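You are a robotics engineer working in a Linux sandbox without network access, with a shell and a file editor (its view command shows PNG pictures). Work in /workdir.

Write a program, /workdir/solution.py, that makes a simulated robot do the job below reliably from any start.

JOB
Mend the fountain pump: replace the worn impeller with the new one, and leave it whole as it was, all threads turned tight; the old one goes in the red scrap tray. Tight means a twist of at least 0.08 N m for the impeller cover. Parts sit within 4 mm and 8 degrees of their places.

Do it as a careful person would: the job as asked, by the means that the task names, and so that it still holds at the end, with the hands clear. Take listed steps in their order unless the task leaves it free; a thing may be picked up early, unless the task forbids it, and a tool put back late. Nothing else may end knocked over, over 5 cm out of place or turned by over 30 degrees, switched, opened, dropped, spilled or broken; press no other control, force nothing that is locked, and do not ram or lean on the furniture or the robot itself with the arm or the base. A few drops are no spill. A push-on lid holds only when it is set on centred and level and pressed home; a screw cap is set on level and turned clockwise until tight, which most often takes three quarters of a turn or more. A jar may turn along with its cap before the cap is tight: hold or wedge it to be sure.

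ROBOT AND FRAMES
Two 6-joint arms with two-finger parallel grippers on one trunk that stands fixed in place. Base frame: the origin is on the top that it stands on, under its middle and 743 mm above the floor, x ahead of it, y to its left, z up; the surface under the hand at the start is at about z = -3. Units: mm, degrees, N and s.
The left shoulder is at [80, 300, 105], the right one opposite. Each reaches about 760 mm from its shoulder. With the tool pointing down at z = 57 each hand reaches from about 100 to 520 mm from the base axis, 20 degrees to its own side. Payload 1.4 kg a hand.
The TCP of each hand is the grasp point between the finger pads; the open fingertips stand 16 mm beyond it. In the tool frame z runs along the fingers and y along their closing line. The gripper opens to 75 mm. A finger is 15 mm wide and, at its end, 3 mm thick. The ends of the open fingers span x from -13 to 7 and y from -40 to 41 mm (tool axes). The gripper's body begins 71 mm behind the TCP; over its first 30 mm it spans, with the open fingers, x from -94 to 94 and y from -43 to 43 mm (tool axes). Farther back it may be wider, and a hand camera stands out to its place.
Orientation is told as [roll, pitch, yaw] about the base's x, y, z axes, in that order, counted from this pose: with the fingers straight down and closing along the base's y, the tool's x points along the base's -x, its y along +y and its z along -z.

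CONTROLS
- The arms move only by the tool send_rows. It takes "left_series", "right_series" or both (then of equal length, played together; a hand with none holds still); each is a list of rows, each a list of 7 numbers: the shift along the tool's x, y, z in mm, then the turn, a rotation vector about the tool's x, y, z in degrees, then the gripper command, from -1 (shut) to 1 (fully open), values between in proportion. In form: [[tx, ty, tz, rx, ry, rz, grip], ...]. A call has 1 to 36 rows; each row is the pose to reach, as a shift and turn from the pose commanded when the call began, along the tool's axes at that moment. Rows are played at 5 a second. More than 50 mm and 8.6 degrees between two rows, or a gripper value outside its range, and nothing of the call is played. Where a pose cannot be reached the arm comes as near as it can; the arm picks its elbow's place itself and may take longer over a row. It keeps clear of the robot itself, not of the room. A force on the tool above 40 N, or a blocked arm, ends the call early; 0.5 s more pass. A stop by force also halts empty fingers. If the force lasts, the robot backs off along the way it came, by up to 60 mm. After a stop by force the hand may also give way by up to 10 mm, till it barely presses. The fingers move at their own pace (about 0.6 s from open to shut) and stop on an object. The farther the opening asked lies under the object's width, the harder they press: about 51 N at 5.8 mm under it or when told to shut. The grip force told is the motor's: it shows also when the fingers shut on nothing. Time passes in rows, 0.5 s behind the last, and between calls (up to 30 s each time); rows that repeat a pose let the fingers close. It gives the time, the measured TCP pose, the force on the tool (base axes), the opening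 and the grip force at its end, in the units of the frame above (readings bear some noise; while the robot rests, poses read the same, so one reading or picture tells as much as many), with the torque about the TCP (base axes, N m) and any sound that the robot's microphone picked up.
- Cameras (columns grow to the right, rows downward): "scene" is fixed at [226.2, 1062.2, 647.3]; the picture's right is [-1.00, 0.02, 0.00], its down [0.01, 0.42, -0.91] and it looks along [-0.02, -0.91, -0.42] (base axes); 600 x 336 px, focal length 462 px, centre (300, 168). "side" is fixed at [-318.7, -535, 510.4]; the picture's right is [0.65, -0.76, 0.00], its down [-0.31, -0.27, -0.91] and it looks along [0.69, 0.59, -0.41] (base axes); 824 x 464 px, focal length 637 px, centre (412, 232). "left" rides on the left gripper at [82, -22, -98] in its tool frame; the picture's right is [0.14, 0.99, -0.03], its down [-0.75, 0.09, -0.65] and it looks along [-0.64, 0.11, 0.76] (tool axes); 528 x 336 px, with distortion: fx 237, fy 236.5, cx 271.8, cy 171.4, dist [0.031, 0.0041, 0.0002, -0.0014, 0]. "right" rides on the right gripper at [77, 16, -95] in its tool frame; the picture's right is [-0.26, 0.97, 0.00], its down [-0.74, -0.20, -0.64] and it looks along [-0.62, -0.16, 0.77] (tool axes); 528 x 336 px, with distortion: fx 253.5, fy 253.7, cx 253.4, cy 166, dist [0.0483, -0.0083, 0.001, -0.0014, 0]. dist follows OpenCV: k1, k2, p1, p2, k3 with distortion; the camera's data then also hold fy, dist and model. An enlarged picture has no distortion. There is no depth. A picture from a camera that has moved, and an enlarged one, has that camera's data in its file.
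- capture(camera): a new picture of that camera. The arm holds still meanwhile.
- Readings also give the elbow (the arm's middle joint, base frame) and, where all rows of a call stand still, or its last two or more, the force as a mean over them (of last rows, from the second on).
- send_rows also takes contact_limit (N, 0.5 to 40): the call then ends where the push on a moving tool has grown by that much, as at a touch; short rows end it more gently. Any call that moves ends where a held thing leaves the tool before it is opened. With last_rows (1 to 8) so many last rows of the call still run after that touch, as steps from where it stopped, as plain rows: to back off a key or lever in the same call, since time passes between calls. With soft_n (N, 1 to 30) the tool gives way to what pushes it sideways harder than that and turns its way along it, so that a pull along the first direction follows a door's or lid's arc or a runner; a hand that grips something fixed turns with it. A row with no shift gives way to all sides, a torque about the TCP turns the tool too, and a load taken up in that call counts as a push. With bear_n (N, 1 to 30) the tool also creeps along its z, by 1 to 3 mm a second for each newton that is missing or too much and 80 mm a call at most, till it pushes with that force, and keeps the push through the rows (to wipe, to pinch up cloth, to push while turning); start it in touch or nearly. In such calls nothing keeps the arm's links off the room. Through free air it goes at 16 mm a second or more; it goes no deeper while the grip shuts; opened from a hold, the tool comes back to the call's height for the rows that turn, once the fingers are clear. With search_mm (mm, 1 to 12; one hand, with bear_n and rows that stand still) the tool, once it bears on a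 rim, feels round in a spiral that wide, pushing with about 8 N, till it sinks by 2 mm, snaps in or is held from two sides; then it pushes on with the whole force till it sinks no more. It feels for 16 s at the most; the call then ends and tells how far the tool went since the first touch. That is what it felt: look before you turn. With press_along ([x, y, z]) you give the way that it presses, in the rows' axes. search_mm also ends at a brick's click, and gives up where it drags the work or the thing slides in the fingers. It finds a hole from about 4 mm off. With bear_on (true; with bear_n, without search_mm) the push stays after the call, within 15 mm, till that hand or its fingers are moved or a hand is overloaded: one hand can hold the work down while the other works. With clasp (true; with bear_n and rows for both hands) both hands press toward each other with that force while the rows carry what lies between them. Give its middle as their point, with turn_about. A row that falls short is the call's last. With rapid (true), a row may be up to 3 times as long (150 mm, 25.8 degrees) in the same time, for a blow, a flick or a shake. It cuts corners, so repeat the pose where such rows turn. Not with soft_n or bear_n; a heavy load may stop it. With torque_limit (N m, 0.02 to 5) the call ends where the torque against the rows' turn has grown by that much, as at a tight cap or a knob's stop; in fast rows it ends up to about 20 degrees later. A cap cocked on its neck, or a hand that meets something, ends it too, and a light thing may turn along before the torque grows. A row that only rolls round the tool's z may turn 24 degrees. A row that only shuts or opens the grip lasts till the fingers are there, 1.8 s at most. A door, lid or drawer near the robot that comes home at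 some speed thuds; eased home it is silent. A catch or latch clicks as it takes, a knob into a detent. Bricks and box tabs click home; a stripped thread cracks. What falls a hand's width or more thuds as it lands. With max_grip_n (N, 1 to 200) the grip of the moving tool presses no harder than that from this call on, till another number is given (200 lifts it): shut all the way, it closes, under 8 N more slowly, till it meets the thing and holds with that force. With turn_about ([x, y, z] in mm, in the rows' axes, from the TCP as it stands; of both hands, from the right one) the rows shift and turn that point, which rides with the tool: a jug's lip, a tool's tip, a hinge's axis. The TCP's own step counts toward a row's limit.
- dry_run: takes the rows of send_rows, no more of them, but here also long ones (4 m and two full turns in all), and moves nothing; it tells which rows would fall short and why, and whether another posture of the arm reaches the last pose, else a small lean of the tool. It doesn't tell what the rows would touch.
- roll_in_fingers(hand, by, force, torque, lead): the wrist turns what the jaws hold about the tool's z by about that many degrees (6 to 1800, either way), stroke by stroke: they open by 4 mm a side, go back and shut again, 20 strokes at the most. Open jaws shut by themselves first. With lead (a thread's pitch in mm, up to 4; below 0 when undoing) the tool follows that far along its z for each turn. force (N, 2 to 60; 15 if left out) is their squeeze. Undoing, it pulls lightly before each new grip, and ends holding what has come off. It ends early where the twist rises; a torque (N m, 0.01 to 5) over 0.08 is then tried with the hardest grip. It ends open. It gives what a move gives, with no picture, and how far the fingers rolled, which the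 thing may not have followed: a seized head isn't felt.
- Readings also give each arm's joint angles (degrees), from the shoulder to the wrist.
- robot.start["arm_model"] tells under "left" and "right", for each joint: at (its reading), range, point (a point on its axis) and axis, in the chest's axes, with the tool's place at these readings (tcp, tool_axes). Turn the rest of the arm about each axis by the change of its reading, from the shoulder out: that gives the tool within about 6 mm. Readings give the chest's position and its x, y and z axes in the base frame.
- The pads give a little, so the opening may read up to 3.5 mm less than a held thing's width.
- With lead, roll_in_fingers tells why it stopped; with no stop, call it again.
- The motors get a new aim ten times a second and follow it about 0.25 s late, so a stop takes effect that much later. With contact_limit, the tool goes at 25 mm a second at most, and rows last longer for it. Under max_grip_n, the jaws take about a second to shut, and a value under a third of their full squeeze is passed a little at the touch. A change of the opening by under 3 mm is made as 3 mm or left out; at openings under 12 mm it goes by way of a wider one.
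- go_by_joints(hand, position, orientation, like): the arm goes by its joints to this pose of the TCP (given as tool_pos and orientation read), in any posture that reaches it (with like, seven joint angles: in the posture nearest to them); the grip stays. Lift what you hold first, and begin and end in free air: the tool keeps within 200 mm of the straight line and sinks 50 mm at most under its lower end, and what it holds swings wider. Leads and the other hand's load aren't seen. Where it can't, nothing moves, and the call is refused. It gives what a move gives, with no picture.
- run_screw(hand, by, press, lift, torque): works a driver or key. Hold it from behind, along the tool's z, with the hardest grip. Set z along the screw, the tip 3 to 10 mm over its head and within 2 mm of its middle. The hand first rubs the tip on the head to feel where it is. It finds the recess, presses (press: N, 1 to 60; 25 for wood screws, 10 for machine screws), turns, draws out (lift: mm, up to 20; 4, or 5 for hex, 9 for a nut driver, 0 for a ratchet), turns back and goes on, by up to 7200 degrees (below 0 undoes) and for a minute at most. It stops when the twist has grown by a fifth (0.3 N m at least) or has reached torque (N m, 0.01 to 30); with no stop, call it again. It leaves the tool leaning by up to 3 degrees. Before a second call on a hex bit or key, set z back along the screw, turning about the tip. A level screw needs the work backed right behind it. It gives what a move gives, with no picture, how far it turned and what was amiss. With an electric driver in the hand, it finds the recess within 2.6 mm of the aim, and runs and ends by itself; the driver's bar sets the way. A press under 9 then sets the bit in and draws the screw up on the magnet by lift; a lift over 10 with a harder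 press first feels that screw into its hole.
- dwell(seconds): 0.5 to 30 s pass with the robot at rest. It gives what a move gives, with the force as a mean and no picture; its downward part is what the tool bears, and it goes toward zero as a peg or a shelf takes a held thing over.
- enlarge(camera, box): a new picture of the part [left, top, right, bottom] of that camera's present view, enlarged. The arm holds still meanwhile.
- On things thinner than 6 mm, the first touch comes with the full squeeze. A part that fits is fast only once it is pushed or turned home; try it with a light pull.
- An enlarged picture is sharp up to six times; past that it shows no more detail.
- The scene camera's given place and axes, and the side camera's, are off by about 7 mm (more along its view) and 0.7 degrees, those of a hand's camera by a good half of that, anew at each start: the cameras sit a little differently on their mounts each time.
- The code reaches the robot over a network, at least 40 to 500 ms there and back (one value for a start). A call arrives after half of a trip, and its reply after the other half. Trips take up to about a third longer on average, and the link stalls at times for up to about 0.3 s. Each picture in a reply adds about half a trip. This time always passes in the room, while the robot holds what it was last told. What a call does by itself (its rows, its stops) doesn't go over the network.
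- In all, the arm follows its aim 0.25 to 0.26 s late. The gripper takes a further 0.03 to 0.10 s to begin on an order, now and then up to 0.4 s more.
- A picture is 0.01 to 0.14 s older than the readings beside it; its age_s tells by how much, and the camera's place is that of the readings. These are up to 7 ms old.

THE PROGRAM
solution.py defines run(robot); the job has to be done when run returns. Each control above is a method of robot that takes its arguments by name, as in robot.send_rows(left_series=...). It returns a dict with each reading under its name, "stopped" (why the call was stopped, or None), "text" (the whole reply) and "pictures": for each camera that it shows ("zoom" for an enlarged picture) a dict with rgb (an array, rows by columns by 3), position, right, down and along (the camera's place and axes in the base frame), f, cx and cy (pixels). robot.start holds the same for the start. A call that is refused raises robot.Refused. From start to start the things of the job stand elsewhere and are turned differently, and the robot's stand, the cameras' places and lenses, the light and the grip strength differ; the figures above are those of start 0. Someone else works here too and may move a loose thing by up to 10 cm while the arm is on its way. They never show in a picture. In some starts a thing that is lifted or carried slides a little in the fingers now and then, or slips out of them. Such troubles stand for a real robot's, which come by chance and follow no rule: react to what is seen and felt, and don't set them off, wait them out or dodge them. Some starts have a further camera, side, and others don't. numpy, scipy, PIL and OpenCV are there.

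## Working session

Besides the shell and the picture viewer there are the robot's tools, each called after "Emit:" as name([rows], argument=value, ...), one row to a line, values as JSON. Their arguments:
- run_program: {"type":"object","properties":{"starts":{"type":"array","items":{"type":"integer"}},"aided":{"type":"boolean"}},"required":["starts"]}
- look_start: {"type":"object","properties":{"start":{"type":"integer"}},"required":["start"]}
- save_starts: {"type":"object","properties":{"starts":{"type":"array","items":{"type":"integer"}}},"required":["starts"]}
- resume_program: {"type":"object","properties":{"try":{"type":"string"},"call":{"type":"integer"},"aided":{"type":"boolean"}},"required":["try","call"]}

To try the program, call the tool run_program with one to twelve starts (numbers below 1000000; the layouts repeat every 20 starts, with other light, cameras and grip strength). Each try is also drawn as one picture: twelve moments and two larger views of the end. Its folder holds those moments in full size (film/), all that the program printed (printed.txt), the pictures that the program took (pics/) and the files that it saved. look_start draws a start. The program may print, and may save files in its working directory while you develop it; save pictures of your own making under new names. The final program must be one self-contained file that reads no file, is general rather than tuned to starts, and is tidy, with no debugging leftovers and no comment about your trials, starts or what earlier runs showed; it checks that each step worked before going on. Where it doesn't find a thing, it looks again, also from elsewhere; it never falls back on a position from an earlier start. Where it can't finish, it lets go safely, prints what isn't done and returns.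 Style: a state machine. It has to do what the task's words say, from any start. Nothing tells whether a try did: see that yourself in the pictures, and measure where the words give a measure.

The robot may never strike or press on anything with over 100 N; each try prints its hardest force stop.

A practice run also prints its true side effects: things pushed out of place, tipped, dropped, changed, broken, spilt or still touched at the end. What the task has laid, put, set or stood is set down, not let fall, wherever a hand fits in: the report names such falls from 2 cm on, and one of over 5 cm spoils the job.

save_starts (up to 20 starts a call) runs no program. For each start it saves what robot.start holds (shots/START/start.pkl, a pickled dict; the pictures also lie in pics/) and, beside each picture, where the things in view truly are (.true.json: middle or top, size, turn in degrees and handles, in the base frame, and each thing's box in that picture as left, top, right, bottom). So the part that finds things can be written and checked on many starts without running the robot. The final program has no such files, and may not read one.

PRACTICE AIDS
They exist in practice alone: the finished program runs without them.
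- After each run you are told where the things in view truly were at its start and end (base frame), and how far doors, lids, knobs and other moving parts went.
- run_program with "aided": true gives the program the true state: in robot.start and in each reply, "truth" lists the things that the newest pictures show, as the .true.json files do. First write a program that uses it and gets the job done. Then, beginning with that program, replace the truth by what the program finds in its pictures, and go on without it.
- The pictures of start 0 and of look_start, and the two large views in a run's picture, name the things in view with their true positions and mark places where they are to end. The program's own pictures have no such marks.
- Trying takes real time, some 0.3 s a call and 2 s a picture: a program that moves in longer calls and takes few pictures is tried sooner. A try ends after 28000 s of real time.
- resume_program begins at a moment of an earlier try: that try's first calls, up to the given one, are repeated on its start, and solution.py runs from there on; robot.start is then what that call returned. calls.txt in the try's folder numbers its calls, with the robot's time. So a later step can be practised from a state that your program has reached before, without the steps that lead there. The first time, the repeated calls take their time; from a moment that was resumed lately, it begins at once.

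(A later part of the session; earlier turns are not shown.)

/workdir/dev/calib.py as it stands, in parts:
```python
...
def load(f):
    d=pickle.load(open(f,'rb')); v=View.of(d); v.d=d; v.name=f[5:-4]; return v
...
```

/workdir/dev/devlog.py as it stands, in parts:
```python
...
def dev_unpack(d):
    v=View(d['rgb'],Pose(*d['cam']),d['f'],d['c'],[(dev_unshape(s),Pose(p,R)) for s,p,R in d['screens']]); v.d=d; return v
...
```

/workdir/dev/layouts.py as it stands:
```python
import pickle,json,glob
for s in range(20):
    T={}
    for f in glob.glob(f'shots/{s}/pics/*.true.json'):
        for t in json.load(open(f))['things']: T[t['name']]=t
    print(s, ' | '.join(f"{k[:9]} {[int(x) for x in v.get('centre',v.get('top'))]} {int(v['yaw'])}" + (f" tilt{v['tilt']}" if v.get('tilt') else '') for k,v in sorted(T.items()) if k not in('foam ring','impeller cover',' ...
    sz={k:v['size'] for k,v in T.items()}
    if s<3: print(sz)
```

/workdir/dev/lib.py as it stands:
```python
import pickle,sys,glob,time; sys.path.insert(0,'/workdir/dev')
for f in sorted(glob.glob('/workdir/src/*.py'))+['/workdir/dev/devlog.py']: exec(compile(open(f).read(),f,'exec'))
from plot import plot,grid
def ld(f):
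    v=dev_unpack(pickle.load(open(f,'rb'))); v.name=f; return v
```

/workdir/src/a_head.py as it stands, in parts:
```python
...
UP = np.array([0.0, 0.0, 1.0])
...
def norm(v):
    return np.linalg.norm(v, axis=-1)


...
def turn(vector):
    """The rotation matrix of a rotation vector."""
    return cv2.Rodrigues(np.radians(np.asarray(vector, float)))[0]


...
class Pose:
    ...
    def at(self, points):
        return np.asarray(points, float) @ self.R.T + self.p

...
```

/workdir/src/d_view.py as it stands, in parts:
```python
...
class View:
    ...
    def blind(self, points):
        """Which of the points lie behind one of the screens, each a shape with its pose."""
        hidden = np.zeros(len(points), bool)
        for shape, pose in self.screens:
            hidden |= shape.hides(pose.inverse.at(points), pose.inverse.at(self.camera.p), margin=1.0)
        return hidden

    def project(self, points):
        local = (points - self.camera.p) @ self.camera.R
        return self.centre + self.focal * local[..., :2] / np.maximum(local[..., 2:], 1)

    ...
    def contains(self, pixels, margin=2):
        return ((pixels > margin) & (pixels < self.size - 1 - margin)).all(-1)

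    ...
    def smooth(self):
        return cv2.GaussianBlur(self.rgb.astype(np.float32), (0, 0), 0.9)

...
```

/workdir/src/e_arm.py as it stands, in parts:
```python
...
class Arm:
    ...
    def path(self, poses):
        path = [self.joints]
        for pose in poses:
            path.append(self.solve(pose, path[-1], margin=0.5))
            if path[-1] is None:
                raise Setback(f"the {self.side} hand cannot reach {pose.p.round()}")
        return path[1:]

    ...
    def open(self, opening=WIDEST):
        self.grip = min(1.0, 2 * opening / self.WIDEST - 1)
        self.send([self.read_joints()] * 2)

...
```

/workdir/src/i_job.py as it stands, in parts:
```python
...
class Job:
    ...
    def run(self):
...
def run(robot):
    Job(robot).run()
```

```bash
cd /workdir && ls runs/019_start5 | grep -v -E "^(f|v|s)[0-9]" ; ls runs/*.* 2>/dev/null | tail -5; for s in 0 2 5 11 19 3; do echo "== $s"; awk '/STATE tighten/{f=1} f' runs/019_start$s/log.txt | grep -E "twist" | awk '{printf "%s:%s(%s) ", $4,$6,$NF} END{print ""}'; done
```

```text
calls.txt
film
film.png
log.txt
pics
printed.txt
solution.py
state_054_locate.txt
state_067_put_aside.txt
state_079_locate.txt
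state_139_put_aside.txt
state_152_locate.txt
state_171_put_aside.txt
state_184_locate.txt
state_200_scrap.txt
state_214_locate.txt
state_234_put_on.txt
state_282_locate.txt
state_298_put_on.txt
state_323_locate.txt
state_335_put_on.txt
state_360_tighten.txt
state_449_locate.txt
state_479_put_on.txt
== 0
0:0.03(0.12) -6:0.07(0.09) -12:0.05(0.1) -17:0.09(0.08) -23:0.07(0.09) -28:0.08(0.1) -34:0.06(0.09) -39:0.07(0.09) -45:0.08(0.11) -51:0.06(0.11) -56:0.1(0.11) -62:0.04(0.09) -67:0.06(0.07) -73:0.07(0.11) -78:0.07(0.08) -84:0.09(0.08) -89:0.03(0.07) -95:0.08(0.11) 100:0.02(0.06) 94:0.02(0.08) 88:0.13(0.09) 82:0.06(0.1) 76:0.04(0.07) 74:0.05(0.08) 68:0.06(0.07) 63:0.13(0.13) 57:0.1(0.08) 55:0.08(0.05) 53:0.12(0.11) 48:0.14(0.09) 42:0.07(0.11) 40:0.06(0.12) 38:0.06(0.06) 32:0.08(0.1) 26:0.08(0.09) 21:0.05(0.08) 15:0.09(0.12) 10:0.09(0.11) 4:0.04(0.06) -2:0.04(0.07) -8:0.05(0.1) -13:0.05(0.08) -19:0.02(0.12) -25:0.02(0.09) -31:0.0(0.1) -37:0.01(0.1) -43:0.05(0.12) -49:0.0(0.08) -55:0.05(0.09) -60:0.02(0.1) -66:0.0(0.07) -72:-0.01(0.1) -78:0.06(0.1) -84:0.07(0.11) -90:0.04(0.09) -96:0.06(0.07) 100:0.09(0.1) 95:0.06(0.1) 89:0.08(0.07) 84:0.08(0.09) 78:0.04(0.09) 73:0.13(0.15) 67:0.13(0.12) 66:0.11(0.16) 64:0.15(0.15) 63:0.15(0.08) 61:0.15(0.14) 60:0.15(0.15) 58:0.19(0.12) 57:0.15(0.16) 55:0.18(0.17) 54:0.16(0.19) 53:0.15(0.2) 51:0.19(0.23) 50:0.23(0.17) 49:0.16(0.2) 47:0.24(0.24) 46:0.2(0.23) 45:0.24(0.22) 44:0.23(0.28) 43:0.38(0.41) 
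== 2
0:0.07(0.13) -6:0.05(0.13) -12:0.05(0.14) -18:0.05(0.15) -24:0.03(0.17) -30:0.08(0.17) -36:0.03(0.1) -42:0.01(0.14) -49:0.04(0.12) -55:0.06(0.1) -61:-0.01(0.11) -67:0.02(0.11) -73:0.04(0.11) -79:0.02(0.12) -85:0.01(0.05) -92:0.01(0.1) -98:0.07(0.07) 100:0.06(0.07) 94:0.11(0.06) 89:0.06(0.05) 86:-0.02(0.07) 84:0.1(0.08) 78:0.05(0.08) 76:0.07(0.09) 74:0.08(0.06) 69:0.09(0.06) 63:0.12(0.08) 58:0.03(0.06) 55:0.06(0.1) 53:0.08(0.03) 48:0.11(0.08) 42:0.02(0.07) 40:0.05(0.1) 38:0.05(0.07) 32:0.07(0.1) 26:0.09(0.11) 21:0.13(0.11) 16:0.09(0.11) 14:0.09(0.11) 12:0.06(0.11) 6:0.09(0.08) 0:0.12(0.09) -5:0.13(0.08) -7:0.05(0.09) -9:0.06(0.12) -11:0.1(0.1) -16:0.09(0.11) -22:0.07(0.09) -27:0.08(0.08) -33:0.02(0.13) -39:0.1(0.13) -44:0.09(0.08) -50:0.04(0.12) -55:0.12(0.12) -61:0.12(0.17) -63:0.12(0.11) -65:0.07(0.11) -67:0.13(0.11) -69:0.07(0.1) -71:0.05(0.09) -73:0.11(0.14) -78:0.01(0.1) -84:0.09(0.1) -90:0.09(0.08) -96:0.05(0.07) 100:0.09(0.09) 94:0.14(0.07) 89:0.16(0.04) 87:0.07(0.08) 85:0.18(0.06) 84:0.2(0.06) 82:0.18(0.11) 81:0.21(0.09) 79:0.17(0.04) 78:0.12(0.07) 76:0.13(0.11) 74:0.08(0.06) 72:0.08(0.09) 70:0.11(0.14) 64:0.19(0.12) 60:0.18(0.13) 58:0.23(0.17) 57:0.22(0.18) 56:0.23(0.18) 54:0.25(0.22) 53:0.21(0.21) 52:0.26(0.22) 51:0.27(0.19) 50:0.25(0.24) 49:0.25(0.25) 48:0.24(0.19) 47:0.29(0.23) 46:0.23(0.19) 45:0.25(0.21) 44:0.24(0.23) 43:0.41(0.44) 
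== 5
0:0.03(0.11) -6:0.04(0.11) -11:0.06(0.11) -17:0.04(0.12) -23:0.04(0.08) -28:0.05(0.1) -34:0.1(0.09) -39:0.11(0.13) -44:0.03(0.09) -47:0.09(0.1) -49:0.09(0.11) -54:0.05(0.08) -60:0.09(0.1) -65:0.02(0.07) -71:0.08(0.1) -76:0.04(0.11) -82:0.03(0.09) -88:0.02(0.07) -94:0.03(0.1) -99:0.03(0.05) 100:-0.03(0.07) 94:0.05(0.08) 88:0.06(0.07) 83:0.09(0.07) 77:0.07(0.05) 72:0.08(0.09) 66:0.04(0.09) 61:0.06(0.08) 55:0.05(0.1) 49:-0.0(0.09) 43:0.08(0.03) 38:0.06(0.1) 32:0.06(0.08) 27:0.08(0.04) 21:-0.0(0.11) 15:0.02(0.11) 9:0.06(0.09) 4:0.07(0.11) -2:0.1(0.09) -8:0.1(0.12) -13:0.01(0.12) -19:0.05(0.08) -25:0.07(0.12) -30:0.08(0.06) -36:0.1(0.1) -41:0.04(0.12) -47:0.11(0.11) -53:0.1(0.1) -55:0.07(0.14) -57:0.09(0.1) -63:0.1(0.09) -68:0.06(0.08) -74:0.07(0.06) -80:0.1(0.06) -85:0.14(0.09) -91:0.11(0.1) -93:0.11(0.11) -95:0.07(0.11) 100:0.08(0.09) 94:0.08(0.08) 89:0.05(0.05) 83:0.07(0.09) 78:0.07(0.08) 72:0.07(0.11) 67:0.16(0.16) 62:0.08(0.14) 60:0.2(0.17) 58:0.13(0.18) 57:0.17(0.18) 55:0.13(0.22) 54:0.17(0.19) 52:0.2(0.2) 51:0.29(0.24) 
== 11
0:0.06(0.09) -6:0.04(0.1) -11:0.02(0.13) -17:0.06(0.13) -23:0.07(0.11) -29:0.11(0.11) -34:0.03(0.09) -40:0.06(0.12) -46:0.06(0.12) -52:0.11(0.11) -57:0.04(0.11) -63:0.06(0.13) -69:0.01(0.08) -75:0.07(0.1) -81:0.03(0.13) -87:0.06(0.11) -93:0.06(0.14) -98:0.01(0.11) 100:0.08(0.12) 94:0.05(0.08) 88:0.06(0.1) 82:0.08(0.09) 77:0.08(0.07) 71:0.07(0.08) 66:0.15(0.12) 60:0.08(0.09) 58:0.01(0.09) 56:0.06(0.07) 50:0.06(0.08) 44:0.15(0.09) 39:0.07(0.08) 37:0.06(0.14) 35:0.04(0.11) 29:0.09(0.12) 24:0.08(0.09) 18:0.11(0.11) 13:0.04(0.11) 7:0.09(0.11) 1:0.09(0.12) -4:0.13(0.15) -9:0.1(0.13) -11:0.08(0.16) -13:0.08(0.07) -19:0.14(0.1) -24:0.12(0.13) -26:0.07(0.13) -28:0.14(0.11) -33:0.01(0.1) -36:0.08(0.11) -38:0.1(0.1) -43:0.16(0.12) -48:0.13(0.08) -50:0.15(0.09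) -52:0.12(0.11) -53:0.15(0.11) -55:0.13(0.12) -57:0.09(0.12) -59:0.04(0.09) -61:0.17(0.14) -66:0.07(0.09) -68:0.12(0.11) -70:0.11(0.08) -76:0.11(0.1) -81:0.05(0.1) -87:0.06(0.11) -93:0.09(0.09) -98:0.09(0.1) 100:0.13(0.09) 95:0.08(0.12) 93:0.09(0.11) 91:0.1(0.09) 85:0.17(0.11) 80:0.14(0.1) 79:0.09(0.1) 77:0.17(0.08) 75:0.11(0.09) 73:0.1(0.1) 72:0.21(0.16) 67:0.18(0.16) 65:0.14(0.18) 64:0.18(0.12) 62:0.21(0.17) 61:0.21(0.16) 60:0.13(0.19) 58:0.14(0.2) 56:0.18(0.25) 51:0.23(0.24) 50:0.15(0.2) 49:0.22(0.23) 47:0.18(0.24) 46:0.26(0.23) 45:0.38(0.39) 
== 19
0:0.06(0.11) -6:0.02(0.13) -12:0.03(0.12) -18:0.04(0.09) -23:0.02(0.11) -29:0.08(0.11) -35:0.08(0.14) -40:0.09(0.09) -46:0.08(0.14) -51:0.14(0.11) -56:0.02(0.09) -58:0.04(0.11) -60:0.06(0.09) -66:0.08(0.11) -71:0.07(0.12) -76:0.07(0.11) -82:0.11(0.1) -87:0.1(0.04) -92:0.12(0.09) -98:0.12(0.13) 100:0.08(0.09) 94:0.08(0.09) 88:0.08(0.1) 83:0.08(0.08) 77:0.08(0.12) 72:0.07(0.09) 67:0.1(0.11) 61:0.11(0.09) 56:0.07(0.1) 50:0.13(0.13) 45:0.16(0.07) 40:0.1(0.14) 38:0.09(0.09) 36:0.11(0.11) 31:0.15(0.12) 26:0.11(0.12) 24:0.14(0.09) 22:0.14(0.11) 17:0.06(0.12) 15:0.06(0.08) 13:0.1(0.11) 8:0.12(0.1) 3:0.12(0.1) -3:0.12(0.1) -8:0.13(0.12) -13:0.1(0.1) -18:0.05(0.09) -24:0.12(0.13) -29:0.06(0.11) -35:0.11(0.11) -40:0.1(0.12) -46:0.12(0.14) -51:0.13(0.08) -56:0.12(0.11) -62:0.12(0.11) -67:0.13(0.07) -72:0.11(0.09) -78:0.08(0.1) -84:0.07(0.1) -89:0.08(0.1) -95:0.02(0.09) 100:0.09(0.1) 94:0.18(0.13) 89:0.15(0.09) 88:0.15(0.09) 86:0.12(0.07) 84:0.11(0.05) 82:0.1(0.11) 77:0.09(0.13) 71:0.16(0.15) 66:0.13(0.13) 65:0.11(0.14) 63:0.17(0.19) 58:0.17(0.23) 57:0.17(0.28) 55:0.18(0.21) 54:0.24(0.19) 53:0.2(0.23) 51:0.27(0.26) 51:0.22(0.24) 49:0.28(0.2) 48:0.23(0.2) 47:0.26(0.27) 46:0.23(0.24) 45:0.39(0.32) 
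== 3
0:0.01(0.09) -6:0.02(0.1) -12:0.02(0.06) -18:-0.02(0.08) -24:0.0(0.1) -30:0.02(0.13) -36:0.05(0.06) -42:0.0(0.11) -48:-0.02(0.12) -54:0.04(0.09) -60:0.04(0.1) -65:0.02(0.11) -71:0.05(0.07) -77:0.04(0.08) -83:0.05(0.05) -88:0.02(0.06) -94:-0.02(0.1) 100:0.05(0.11) 94:0.02(0.1) 88:0.04(0.11) 83:0.06(0.09) 77:0.04(0.06) 71:0.08(0.08) 66:0.07(0.11) 60:0.05(0.06) 54:0.1(0.12) 49:0.08(0.11) 47:-0.02(0.09) 44:0.02(0.05) 39:0.09(0.1) 33:-0.01(0.07) 31:0.04(0.11) 28:0.02(0.06) 22:0.04(0.07) 17:0.04(0.09) 11:0.01(0.09) 5:0.03(0.1) -1:0.04(0.13) -7:0.07(0.08) -12:0.11(0.1) -18:0.05(0.05) -20:0.04(0.1) -22:0.08(0.08) -28:0.07(0.08) -34:0.07(0.09) -39:0.1(0.11) -45:0.05(0.1) -47:-0.02(0.1) -50:0.06(0.09) -56:0.02(0.07) -62:-0.01(0.08) -68:0.06(0.08) -74:0.05(0.08) -80:0.04(0.08) -86:0.04(0.06) -92:-0.01(0.11) -98:0.07(0.07) 100:0.07(0.06) 94:0.04(0.05) 89:0.06(0.05) 83:0.07(0.11) 77:0.06(0.13) 72:0.08(0.08) 66:0.13(0.18) 61:0.1(0.21) 59:0.11(0.15) 57:0.16(0.2) 56:0.11(0.21) 54:0.18(0.21) 52:0.14(0.2) 51:0.24(0.21) 50:0.16(0.23) 48:0.22(0.22) 47:0.15(0.22) 45:0.4(0.45) 
```

```bash
cd /workdir && cat > /tmp/a.py <<'E'
import sys; sys.path.insert(0,'/workdir/dev')
from lib import *
import re
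for s in [0,1,2,3,4,5,6,9,10,11,12,19]:
    out=[]
    for f in sorted(glob.glob(f'runs/019_start{s}/f*_new.pkl'),key=lambda f:int(f.split('_')[-2]))[:400]:
        d=pickle.load(open(f,'rb')); t=d['truth'].get('new impeller'); p=Pose(*d['fit'])
        if t is None: continue
        e=norm((p.at([0,0,25])-t['centre'])[:2])
        out.append((e<25 and p.upright,e<25,d['q']))
    a=np.array(out,float)
    print(s,len(a),'true upright',np.sort(a[a[:,0]>0,2])[::-1][:14],'| true place wrong att',a[(a[:,1]>0)&(a[:,0]==0),2].max(initial=0).round(2),'| false',np.sort(a[a[:,1]==0,2])[::-1][:5])
print(d['truth']['new impeller'])
E
python3 /tmp/a.py; python3 dev/layouts.py | cut -c1-200; ls runs/019_start1/v*_search.jpg runs/019_start6/v*_spot.jpg | head -40
```

```text
0 26 true upright [0.72 0.71 0.71 0.7  0.7  0.7  0.69 0.69 0.67 0.66 0.66 0.65 0.64 0.64] | true place wrong att 0.28 | false [0.26 0.22 0.18 0.07 0.  ]
1 400 true upright [] | true place wrong att 0.0 | false [0.45 0.45 0.45 0.44 0.44]
2 389 true upright [] | true place wrong att 0.25 | false [0.76 0.74 0.73 0.73 0.72]
3 400 true upright [] | true place wrong att 0.0 | false [0.59 0.58 0.56 0.55 0.54]
4 30 true upright [] | true place wrong att 0.0 | false [0.38 0.31 0.29 0.29 0.27]
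5 32 true upright [0.75 0.74 0.73 0.72 0.71 0.7  0.7  0.7  0.7  0.69 0.69 0.68 0.68 0.68] | true place wrong att 0.31 | false [0.3  0.26 0.26 0.26 0.26]
6 18 true upright [] | true place wrong att 0.0 | false [0.42 0.24 0.23 0.23 0.22]
9 6 true upright [] | true place wrong att 0.0 | false [0.34 0.31 0.3  0.29 0.27]
10 205 true upright [] | true place wrong att 0.22 | false [0.42 0.42 0.42 0.42 0.41]
11 44 true upright [0.71 0.71 0.71 0.71 0.71 0.7  0.69 0.69 0.67 0.65 0.64 0.64 0.62 0.62] | true place wrong att 0.29 | false [0.27 0.27 0.27 0.26 0.25]
12 400 true upright [] | true place wrong att 0.0 | false [0.67 0.67 0.66 0.65 0.64]
19 44 true upright [0.77 0.76 0.72 0.71 0.7  0.7  0.69 0.66 0.66 0.66 0.64 0.62 0.61 0.57] | true place wrong att 0.0 | false [0.29 0.29 0.25 0.25 0.25]
{'name': 'new impeller', 'centre': [231.0, -48.0, 52.0], 'size': [33.0, 33.0, 50.0], 'yaw': -33.0, 'tilt': 0, 'foot_top_z': [27.0, 77.0]}
0 new impel [268, 194, 22] 147 | pump leaf [541, 85, 130] -89 | pump moto [240, -6, 45] -91 | scrap tra [264, -245, 11] -106 | strainer  [240, 30, 98] -91
{'new impeller': [33.0, 33.0, 50.0], 'foam ring': [45.0, 43.0, 24.0], 'impeller cover': [49.0, 49.0, 57.0], 'strainer cage': [58.0, 58.0, 69.0], 'scrap tray': [130.0, 100.0, 28.0], 'pump leaflet': [42
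1 new impel [253, 265, 22] 5 | pump leaf [554, 24, 130] -108 | pump moto [268, -98, 45] -86 | scrap tra [275, -361, 11] -95 | strainer  [266, -62, 98] -86
{'new impeller': [33.0, 33.0, 50.0], 'foam ring': [45.0, 43.0, 24.0], 'impeller cover': [49.0, 49.0, 57.0], 'strainer cage': [58.0, 58.0, 69.0], 'red scrap tray': [116.0, 86.0], 'scrap tray': [130.0, 
2 new impel [231, 218, 22] -69 | pump leaf [549, 91, 129] -86 | pump moto [328, 58, 45] -105 | scrap tra [301, -212, 11] -106 | strainer  [337, 92, 97] -105
{'new impeller': [33.0, 33.0, 50.0], 'foam ring': [45.0, 43.0, 24.0], 'impeller cover': [49.0, 49.0, 57.0], 'strainer cage': [58.0, 58.0, 69.0], 'scrap tray': [130.0, 100.0, 28.0], 'pump leaflet': [42
3 new impel [302, 209, 19] -76 | pump leaf [577, 182, 127] -110 | pump moto [290, 2, 43] -81 | scrap tra [299, -237, 8] -80 | strainer  [285, 37, 95] -81
4 new impel [252, 349, 20] -149 | pump leaf [587, 169, 127] -102 | pump moto [275, 44, 43] -94 | scrap tra [271, -234, 9] -98 | strainer  [278, 79, 96] -94
5 new impel [358, 193, 21] -110 | pump leaf [615, 122, 129] -77 | pump moto [306, 42, 44] -85 | scrap tra [306, -238, 10] -82 | strainer  [303, 78, 97] -85
6 new impel [118, 95, 21] -32 | pump leaf [488, 45, 129] -101 | pump moto [227, -62, 45] -93 | scrap tra [208, -336, 10] -77 | strainer  [229, -26, 97] -93
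7 new impel [335, 237, 23] -169 | pump leaf [578, -9, 130] -95 | pump moto [274, 38, 46] -82 | scrap tra [294, -201, 12] -102 | strainer  [269, 74, 98] -82
8 new impel [240, 138, 21] -1 | pump leaf [600, -62, 129] -76 | pump moto [305, -31, 44] -77 | scrap tra [348, -252, 10] -86 | strainer  [297, 3, 97] -77
9 new impel [162, 90, 25] 37 | pump leaf [598, 271, 132] -99 | pump moto [300, 121, 48] -95 | scrap tra [289, -100, 14] -89 | strainer  [303, 156, 101] -95
10 new impel [299, -70, 20] -138 | pump leaf [584, 24, 128] -79 | pump moto [281, 39, 44] -78 | scrap tra [295, -181, 9] -76 | strainer  [274, 73, 96] -78
11 new impel [235, 189, 25] -120 | pump leaf [595, 156, 133] -94 | pump moto [310, 36, 48] -92 | scrap tra [359, -189, 14] -87 | strainer  [311, 72, 101] -92
12 new impel [433, 155, 22] -67 | pump leaf [660, 211, 130] -101 | pump moto [317, 108, 45] -95 | scrap tra [306, -149, 11] -92 | strainer  [320, 144, 98] -95
13 new impel [365, -68, 19] -173 | pump leaf [577, -32, 126] -88 | pump moto [287, 15, 42] -98 | scrap tra [298, -222, 8] -110 | strainer  [292, 50, 94] -98
14 new impel [153, 112, 18] -99 | pump leaf [579, 201, 126] -93 | pump moto [318, 59, 42] -80 | scrap tra [327, -209, 7] -92 | strainer  [313, 94, 94] -80
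15 new impel [155, 106, 23] 50 | pump leaf [626, 101, 131] -81 | pump moto [303, -19, 46] -96 | scrap tra [326, -242, 12] -92 | strainer  [307, 16, 99] -96
16 new impel [350, 14, 16] -102 | pump leaf [554, 76, 124] -94 | pump moto [255, -90, 40] -85 | scrap tra [259, -350, 5] -103 | strainer  [252, -55, 92] -85
17 new impel [237, 222, 25] -70 | pump leaf [540, 84, 132] -72 | pump moto [248, 46, 48] -86 | scrap tra [289, -247, 14] -100 | strainer  [245, 82, 101] -86
18 new impel [223, 82, 15] 93 | pump leaf [593, 99, 123] -88 | pump moto [310, 160, 39] -92 | scrap tra [306, -137, 4] -83 | strainer  [312, 196, 91] -92
19 new impel [220, 137, 20] 12 | pump leaf [493, 9, 127] -78 | pump moto [237, -83, 43] -81 | scrap tra [263, -363, 9] -105 | strainer  [232, -48, 96] -81
runs/019_start1/v006_search.jpg
runs/019_start1/v048_search.jpg
runs/019_start1/v053_search.jpg
runs/019_start1/v057_search.jpg
runs/019_start1/v060_search.jpg
runs/019_start1/v062_search.jpg
runs/019_start1/v234_search.jpg
runs/019_start1/v253_search.jpg
runs/019_start1/v260_search.jpg
runs/019_start1/v281_search.jpg
runs/019_start1/v305_search.jpg
runs/019_start1/v325_search.jpg
runs/019_start1/v345_search.jpg
runs/019_start1/v369_search.jpg
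runs/019_start1/v389_search.jpg
runs/019_start1/v409_search.jpg
runs/019_start1/v433_search.jpg
runs/019_start1/v453_search.jpg
runs/019_start1/v473_search.jpg
runs/019_start1/v497_search.jpg
runs/019_start1/v517_search.jpg
runs/019_start1/v537_search.jpg
runs/019_start6/v080_spot.jpg
runs/019_start6/v150_spot.jpg
runs/019_start6/v154_spot.jpg
runs/019_start6/v158_spot.jpg
runs/019_start6/v162_spot.jpg
runs/019_start6/v166_spot.jpg
runs/019_start6/v170_spot.jpg
runs/019_start6/v174_spot.jpg
runs/019_start6/v178_spot.jpg
runs/019_start6/v182_spot.jpg
runs/019_start6/v186_spot.jpg
runs/019_start6/v190_spot.jpg
runs/019_start6/v194_spot.jpg
```

```bash
cd /workdir && cat dev/m.py; grep -E " spot " runs/019_start*/log.txt | sed 's/runs.019_//; s/.log.txt://' | awk '{printf "%s | ", $0} END{print ""}' | tr -s ' ' | cut -c1-3000; python3 dev/m.py 3 runs/019_start1/v048_search.jpg runs/019_start1/v053_search.jpg runs/019_start6/v080_spot.jpg runs/019_start6/v150_spot.jpg $(ls runs/019_start3/v*search.jpg | sed -n 2p) $(ls runs/019_start12/v*search.jpg | sed -n 2p)
```

```text
import sys; sys.path.insert(0,'/workdir/dev')
from plot import *
n=int(sys.argv[1]); w=min(528,1600//n); ims=[]
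for f in sys.argv[2:]:
    i=cv2.imread(f); i=cv2.resize(i,(w,int(w*i.shape[0]/i.shape[1])),interpolation=cv2.INTER_AREA)
    cv2.putText(i,'/'.join(f.split('/')[-2:])[4:-4],(4,i.shape[0]-5),0,.4,(255,255,0),1,cv2.LINE_AA); ims.append(i)
grid(ims,n)
start0 68 spot [300. 320. 0.] 0.99 | start0 138 spot [190. 140. 0.] 1.0 | start0 163 spot [300. 120. 0.] 1.0 | start1 78 spot [160. 60. 0.] 1.0 | start1 150 spot [ 300. -230. 0.] 1.0 | start1 179 spot [280. 140. 0.] 1.0 | start10 96 spot [300. 220. 0.] 0.99 | start10 165 spot [300. 370. 0.] 1.0 | start10 189 spot [150. -70. 0.] 1.0 | start11 73 spot [160. 30. 0.] 1.0 | start11 142 spot [300. 290. 0.] 1.0 | start11 168 spot [240. 400. 0.] 1.0 | start12 72 spot [300. 300. 0.] 0.99 | start12 148 spot [170. -10. 0.] 1.0 | start12 172 spot [150. 110. 0.] 1.0 | start19 92 spot [ 300. -220. 0.] 1.0 | start19 164 spot [150. 50. 0.] 1.0 | start19 193 spot [300. 220. 0.] 0.98 | start2 65 spot [170. 60. 0.] 0.99 | start2 138 spot [300. 250. 0.] 1.0 | start2 166 spot [170. -90. 0.] 1.0 | start3 80 spot [300. 200. 0.] 0.58 | start3 82 spot [250. 190. 0.] 0.91 | start3 152 spot [300. 330. 0.] 1.0 | start3 177 spot [150. -70. 0.] 1.0 | start4 76 spot [300. 250. 0.] 0.98 | start4 149 spot [300. 400. 0.] 0.94 | start4 173 spot [150. 130. 0.] 1.0 | start5 69 spot [160. 20. 0.] 1.0 | start5 141 spot [300. 300. 0.] 1.0 | start5 173 spot [250. 190. 0.] 1.0 | start6 80 spot [ 300. -220. 0.] 1.0 | start6 150 spot [150. 50. 0.] 0.88 | start6 154 spot [150. 50. 0.] 0.87 | start6 158 spot [150. 50. 0.] 0.87 | start6 162 spot [150. 50. 0.] 0.88 | start6 166 spot [150. 50. 0.] 0.86 | start6 170 spot [150. 50. 0.] 0.88 | start6 174 spot [150. 50. 0.] 0.88 | start6 178 spot [150. 50. 0.] 0.88 | start6 182 spot [150. 50. 0.] 0.88 | start6 186 spot [150. 50.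 0.] 0.87 | start6 190 spot [150. 50. 0.] 0.87 | start6 194 spot [150. 50. 0.] 0.88 | start9 63 spot [300. 320. 0.] 1.0 | start9 132 spot [160. 10. 0.] 0.95 | 
```

View /workdir/pics/m.png

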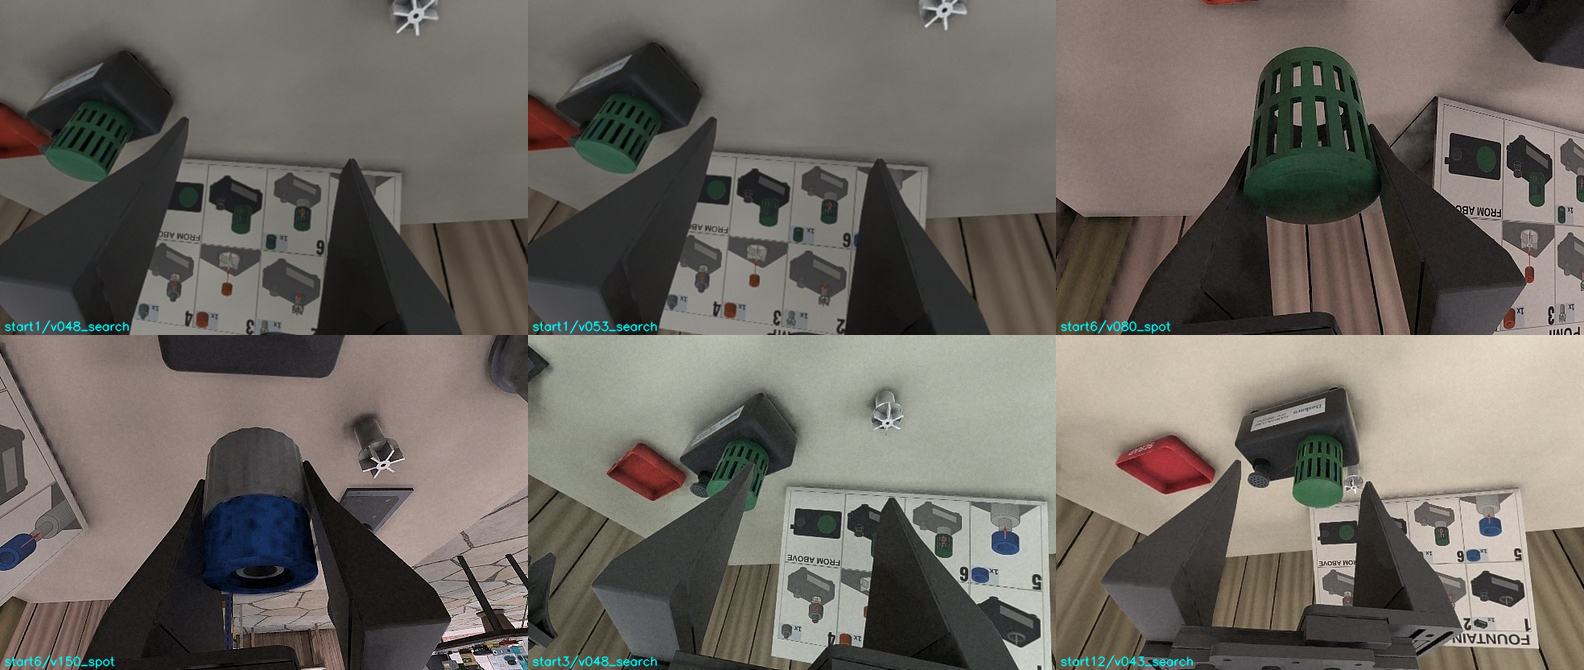

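```bash
cd /workdir && cat > /tmp/a.py <<'E'
import sys; sys.path.insert(0,'/workdir/dev')
from lib import *
ims=[]
for s in [0,1,2,3,4,5,10,11,12,19]:
  for k in ('new','worn'):
    out=[]
    for f in sorted(glob.glob(f'runs/019_start{s}/f*_{k}.pkl'),key=lambda f:int(f.split('_')[-2])):
        d=pickle.load(open(f,'rb'))
        if d['q']<(.55 if k=='new' else .38): continue
        p=Pose(*d['fit']); v=dev_unpack(d)
        pts=p.at([r*turn(UP*a)[0]+50*UP for a in range(0,360,60) for r in (3.5,5,7)]); pts=pts[~v.blind(pts)]
        px=v.project(pts); px=px[v.contains(px)]
        if len(px)<4: continue
        u,w=np.rint(px).astype(int).T; c=np.median(v.smooth[w,u],0); l=np.log(c+6)
        out.append((l[1]-l[0],l[1]-l[2],c.mean()))
        if len(out)==1 and s in(0,2,3,5,11,19): ims.append(f[:-3]+'jpg')
    if out: a=np.array(out); print(s,k,len(a),a.min(0),np.median(a,0),a.max(0))
import subprocess; subprocess.run(['python3','dev/m.py','6']+ims)
E
python3 /tmp/a.py
```

```text
0 new 16 [ -0.1    0.08 104.69] [ -0.07   0.09 164.57] [ -0.07   0.1  186.03]
0 worn 6 [-0.23  0.42 39.17] [-0.22  0.43 70.59] [-0.2   0.47 99.23]
1 worn 6 [-0.22  0.33 38.07] [-0.21  0.35 71.57] [ -0.19   0.36 103.63]
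2 new 16 [ -0.06   0.06 127.4 ] [ -0.01   0.1  202.58] [ -0.     0.17 246.53]
2 worn 3 [-0.22  0.32 46.97] [-0.18  0.33 60.57] [ -0.18   0.39 107.48]
3 new 3 [-0.14  0.28 68.26] [-0.12  0.28 95.55] [ -0.1    0.28 107.68]
3 worn 6 [-0.16  0.25 39.91] [-0.14  0.26 60.4 ] [-0.13  0.29 80.69]
4 worn 22 [-0.06  0.25 60.15] [-0.05  0.27 72.33] [-0.03  0.3  94.06]
5 new 16 [ -0.06   0.09 104.34] [ -0.04   0.1  177.8 ] [ -0.04   0.12 220.31]
5 worn 6 [-0.26  0.37 46.2 ] [-0.25  0.39 61.26] [-0.23  0.4  91.84]
10 worn 6 [-0.16  0.28 20.83] [-0.14  0.31 51.8 ] [-0.11  0.34 79.17]
11 new 16 [  0.02  -0.01 107.54] [  0.07  -0.   158.78] [  0.08   0.01 219.23]
11 worn 6 [-0.25  0.26 27.88] [-0.22  0.3  55.02] [-0.21  0.32 85.18]
12 new 14 [-0.22  0.27 97.02] [ -0.21   0.29 101.31] [ -0.2    0.3  106.56]
12 worn 6 [-0.22  0.24 52.07] [-0.2   0.26 65.71] [-0.19  0.27 87.39]
19 new 15 [ 0.02  0.01 86.74] [  0.04   0.03 140.3 ] [  0.04   0.04 176.94]
19 worn 6 [-0.14  0.28 31.98] [-0.14  0.29 53.07] [-0.12  0.31 75.72]
```

View /workdir/pics/m.png

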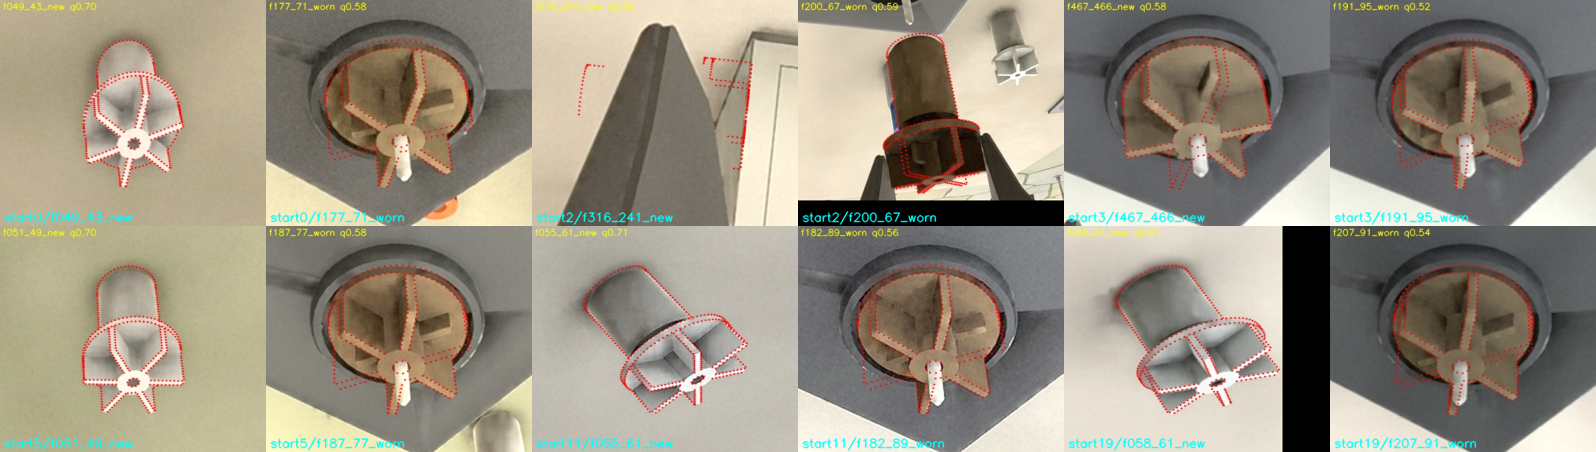

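```bash
cd /workdir && grep -E "fit .*worn|vanes" runs/019_start2/log.txt | cut -c1-150 | head -14; grep -h "vanes" runs/019_start*/log.txt | awk '!s[$3 $4 $5 $6]++' | cut -c1-120 | head -40; for s in 0 1 2 3 4 5 6 9 10 11 12 19; do echo $s $(grep -E "fit .*_cage" runs/019_start$s/log.txt | head -1 | awk '{print $5}') tray $(grep -E "fit .*_tray" runs/019_start$s/log.txt | head -4| awk '{print $5}') worn $(grep -E "fit .*_worn" runs/019_start$s/log.txt | head -8 | awk '{print $5}') bush $(grep -E "fit .*_bush" runs/019_start$s/log.txt | head -14 | awk '{print $5}'); done; python3 dev/m.py 5 $(ls runs/019_start2/f*worn.jpg | head -10)
```

```text
  179    fit f179_62_worn q 0.36 at [344.21  60.39  32.19] d [ 2.11 -3.77  0.19] tilt [0.03 0.03]
  179   vanes worn impeller [0.44 0.2  0.02] [  0.66 120.66  60.66]
  182    fit f182_63_worn q 0.29 at [341.03  62.92  32.01] d [-3.18  2.53  0.01] tilt [ 0.04 -0.01]
  186    fit f186_64_worn q 0.34 at [342.35  60.48  32.17] d [-1.85  0.09  0.17] tilt [-0.06 -0.04]
  186   vanes worn impeller [0.42 0.2  0.04] [128.35   8.35  68.35]
  189    fit f189_65_worn q 0.34 at [343.55  61.7   32.1 ] d [1.2  1.23 0.1 ] tilt [0.01 0.01]
  195    fit f195_66_worn q 0.36 at [342.13  64.25  31.7 ] d [-1.42  2.55 -0.3 ] tilt [-0.09 -0.18]
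  200    fit f200_67_worn q 0.59 at [341.85  65.73 103.74] d [-1.34  2.61 -1.32] tilt [ 0.1  -0.67]
  204    fit f204_69_worn q 0.6 at [ 298.72 -242.42   36.61] d [-0.06  0.41  0.02] tilt [0.53 0.01]
  215    fit f215_71_worn q 0.65 at [ 305.48 -241.15    1.65] d [-2.63  0.76 -1.23] tilt [0.05 0.15]
  416   vanes new impeller [0.62 0.56 0.47] [159.27  99.27  39.27]
  177   vanes worn impeller [0.57 0.52 0.1 ] [  2.01 122.01  62.01]
  220   vanes new impeller [0.63 0.59 0.59] [ 57.2 117.2 177.2]
  193   vanes worn impeller [0.59 0.53 0.03] [114.67 174.67  54.67]
  544   vanes new impeller [0.12 0.1  0.09] [102.37  42.37 162.37]
  551   vanes new impeller [0.13 0.08 0.07] [101.89 161.89  41.89]
  203   vanes worn impeller [0.44 0.39 0.06] [  1.56 121.56  61.56]
  182   vanes worn impeller [0.52 0.49 0.1 ] [121.86   1.86  61.86]
  212   vanes new impeller [0.62 0.53 0.49] [150.06  30.06  90.06]
  184   vanes worn impeller [0.65 0.57 0.11] [175.35 115.35  55.35]
  207   vanes worn impeller [0.52 0.47 0.04] [179.55 119.55  59.55]
  235   vanes new impeller [0.61 0.52 0.45] [151.28  31.28  91.28]
  179   vanes worn impeller [0.44 0.2  0.02] [  0.66 120.66  60.66]
  186   vanes worn impeller [0.42 0.2  0.04] [128.35   8.35  68.35]
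  416   vanes new impeller [0.62 0.56 0.47] [159.27  99.27  39.27]
  191   vanes worn impeller [0.49 0.38 0.05] [  0.09 120.09  60.09]
  283   vanes new impeller [0.37 0.37 0.02] [124.41   4.41  64.41]
  409   vanes new impeller [0.36 0.35 0.02] [124.36   4.36  64.36]
  416   vanes new impeller [0.35 0.28 0.  ] [  4.34 124.34  64.34]
  186   vanes worn impeller [0.49 0.47 0.09] [119.12 179.12  59.12]
  189   vanes worn impeller [0.67 0.56 0.04] [119.41 179.41  59.41]
  194   vanes worn impeller [0.49 0.49 0.03] [179.18 119.18  59.18]
  197   vanes worn impeller [0.69 0.56 0.06] [119.45 179.45  59.45]
  202   vanes worn impeller [0.53 0.49 0.05] [119.05 179.05  59.05]
  205   vanes worn impeller [0.55 0.53 0.11] [179.61 119.61  59.61]
  210   vanes worn impeller [0.48 0.45 0.06] [119.09 179.09  59.09]
  213   vanes worn impeller [0.62 0.5  0.08] [119.5 179.5  59.5]
  218   vanes worn impeller [0.54 0.49 0.04] [179.24 119.24  59.24]
  221   vanes worn impeller [0.69 0.53 0.04] [119.46 179.46  59.46]
  226   vanes worn impeller [0.51 0.49 0.03] [179.23 119.23  59.23]
  229   vanes worn impeller [0.58 0.56 0.07] [119.34 179.34  59.34]
  237   vanes worn impeller [0.66 0.58 0.09] [119.38 179.38  59.38]
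  242   vanes worn impeller [0.55 0.48 0.04] [179.2 119.2  59.2]
  245   vanes worn impeller [0.61 0.54 0.03] [119.45 179.45  59.45]
  250   vanes worn impeller [0.52 0.52 0.04] [119.28 179.28  59.28]
  253   vanes worn impeller [0.57 0.54 0.05] [119.47 179.47  59.47]
  261   vanes worn impeller [0.63 0.55 0.05] [119.42 179.42  59.42]
  266   vanes worn impeller [0.51 0.48 0.04] [179.18 119.18  59.18]
  269   vanes worn impeller [0.6  0.53 0.06] [119.41 179.41  59.41]
  187   vanes worn impeller [0.51 0.47 0.04] [  2.58 122.58  62.58]
  217   vanes new impeller [0.68 0.6  0.55] [156.89  36.89  96.89]
0 0.6 tray 0.61 0.59 0.27 0.5 worn 0.58 0.51 0.51 0.56 0.58 0.63 bush 0.86 0.81 0.8 0.66 0.69 0.9 0.92 0.92 0.85 0.51 0.51 0.51 0.55 0.5
1 0.61 tray 0.21 0.21 0.54 0.29 worn 0.56 0.57 0.53 0.56 0.58 0.6 bush 0.82 0.78 0.81 0.7 0.72 0.92
2 0.3 tray 0.65 0.65 0.5 0.58 worn 0.36 0.29 0.34 0.34 0.36 0.59 0.6 0.65 bush 0.87 0.85 0.76 0.71 0.67 0.77 0.86 0.79 0.8 0.55 0.52 0.52 0.69 0.56
3 0.49 tray 0.45 0.56 0.53 0.49 worn 0.52 0.57 0.52 0.52 0.52 0.58 bush 0.88 0.81 0.77 0.64 0.6 0.87 0.93 0.9 0.87 0.54 0.53 0.54 0.58 0.55
4 0.65 tray 0.48 0.51 worn 0.53 0.55 0.53 0.56 0.56 0.55 0.55 0.55 bush 0.83 0.84 0.78 0.66 0.69 0.87
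5 0.65 tray 0.56 0.47 0.49 0.62 worn 0.58 0.56 0.56 0.58 0.52 0.66 bush 0.87 0.87 0.78 0.76 0.74 0.91 0.91 0.91 0.85 0.47 0.48 0.48 0.53 0.55
6 0.65 tray 0.66 0.65 worn bush
9 0.69 tray 0.56 0.33 worn bush 0.87 0.89 0.81 0.88 0.84 0.88 0.87 0.88 0.89 0.89 0.84 0.89 0.87 0.88
10 0.49 tray 0.61 0.59 0.48 0.49 worn 0.47 0.54 0.48 0.52 0.49 0.61 bush 0.91 0.83 0.76 0.75 0.68 0.87
11 0.63 tray 0.57 0.37 0.48 0.6 worn 0.56 0.6 0.55 0.6 0.57 0.6 bush 0.85 0.81 0.69 0.71 0.67 0.86 0.88 0.87 0.82 0.47 0.48 0.45 0.66 0.48
12 0.66 tray 0.57 0.55 0.48 0.5 worn 0.56 0.56 0.5 0.57 0.58 0.6 bush 0.88 0.77 0.79 0.72 0.71 0.85
19 0.65 tray 0.29 0.29 0.53 0.37 worn 0.54 0.57 0.52 0.53 0.55 0.58 bush 0.82 0.82 0.84 0.72 0.69 0.88 0.92 0.86 0.82 0.54 0.54 0.52 0.64 0.57
```

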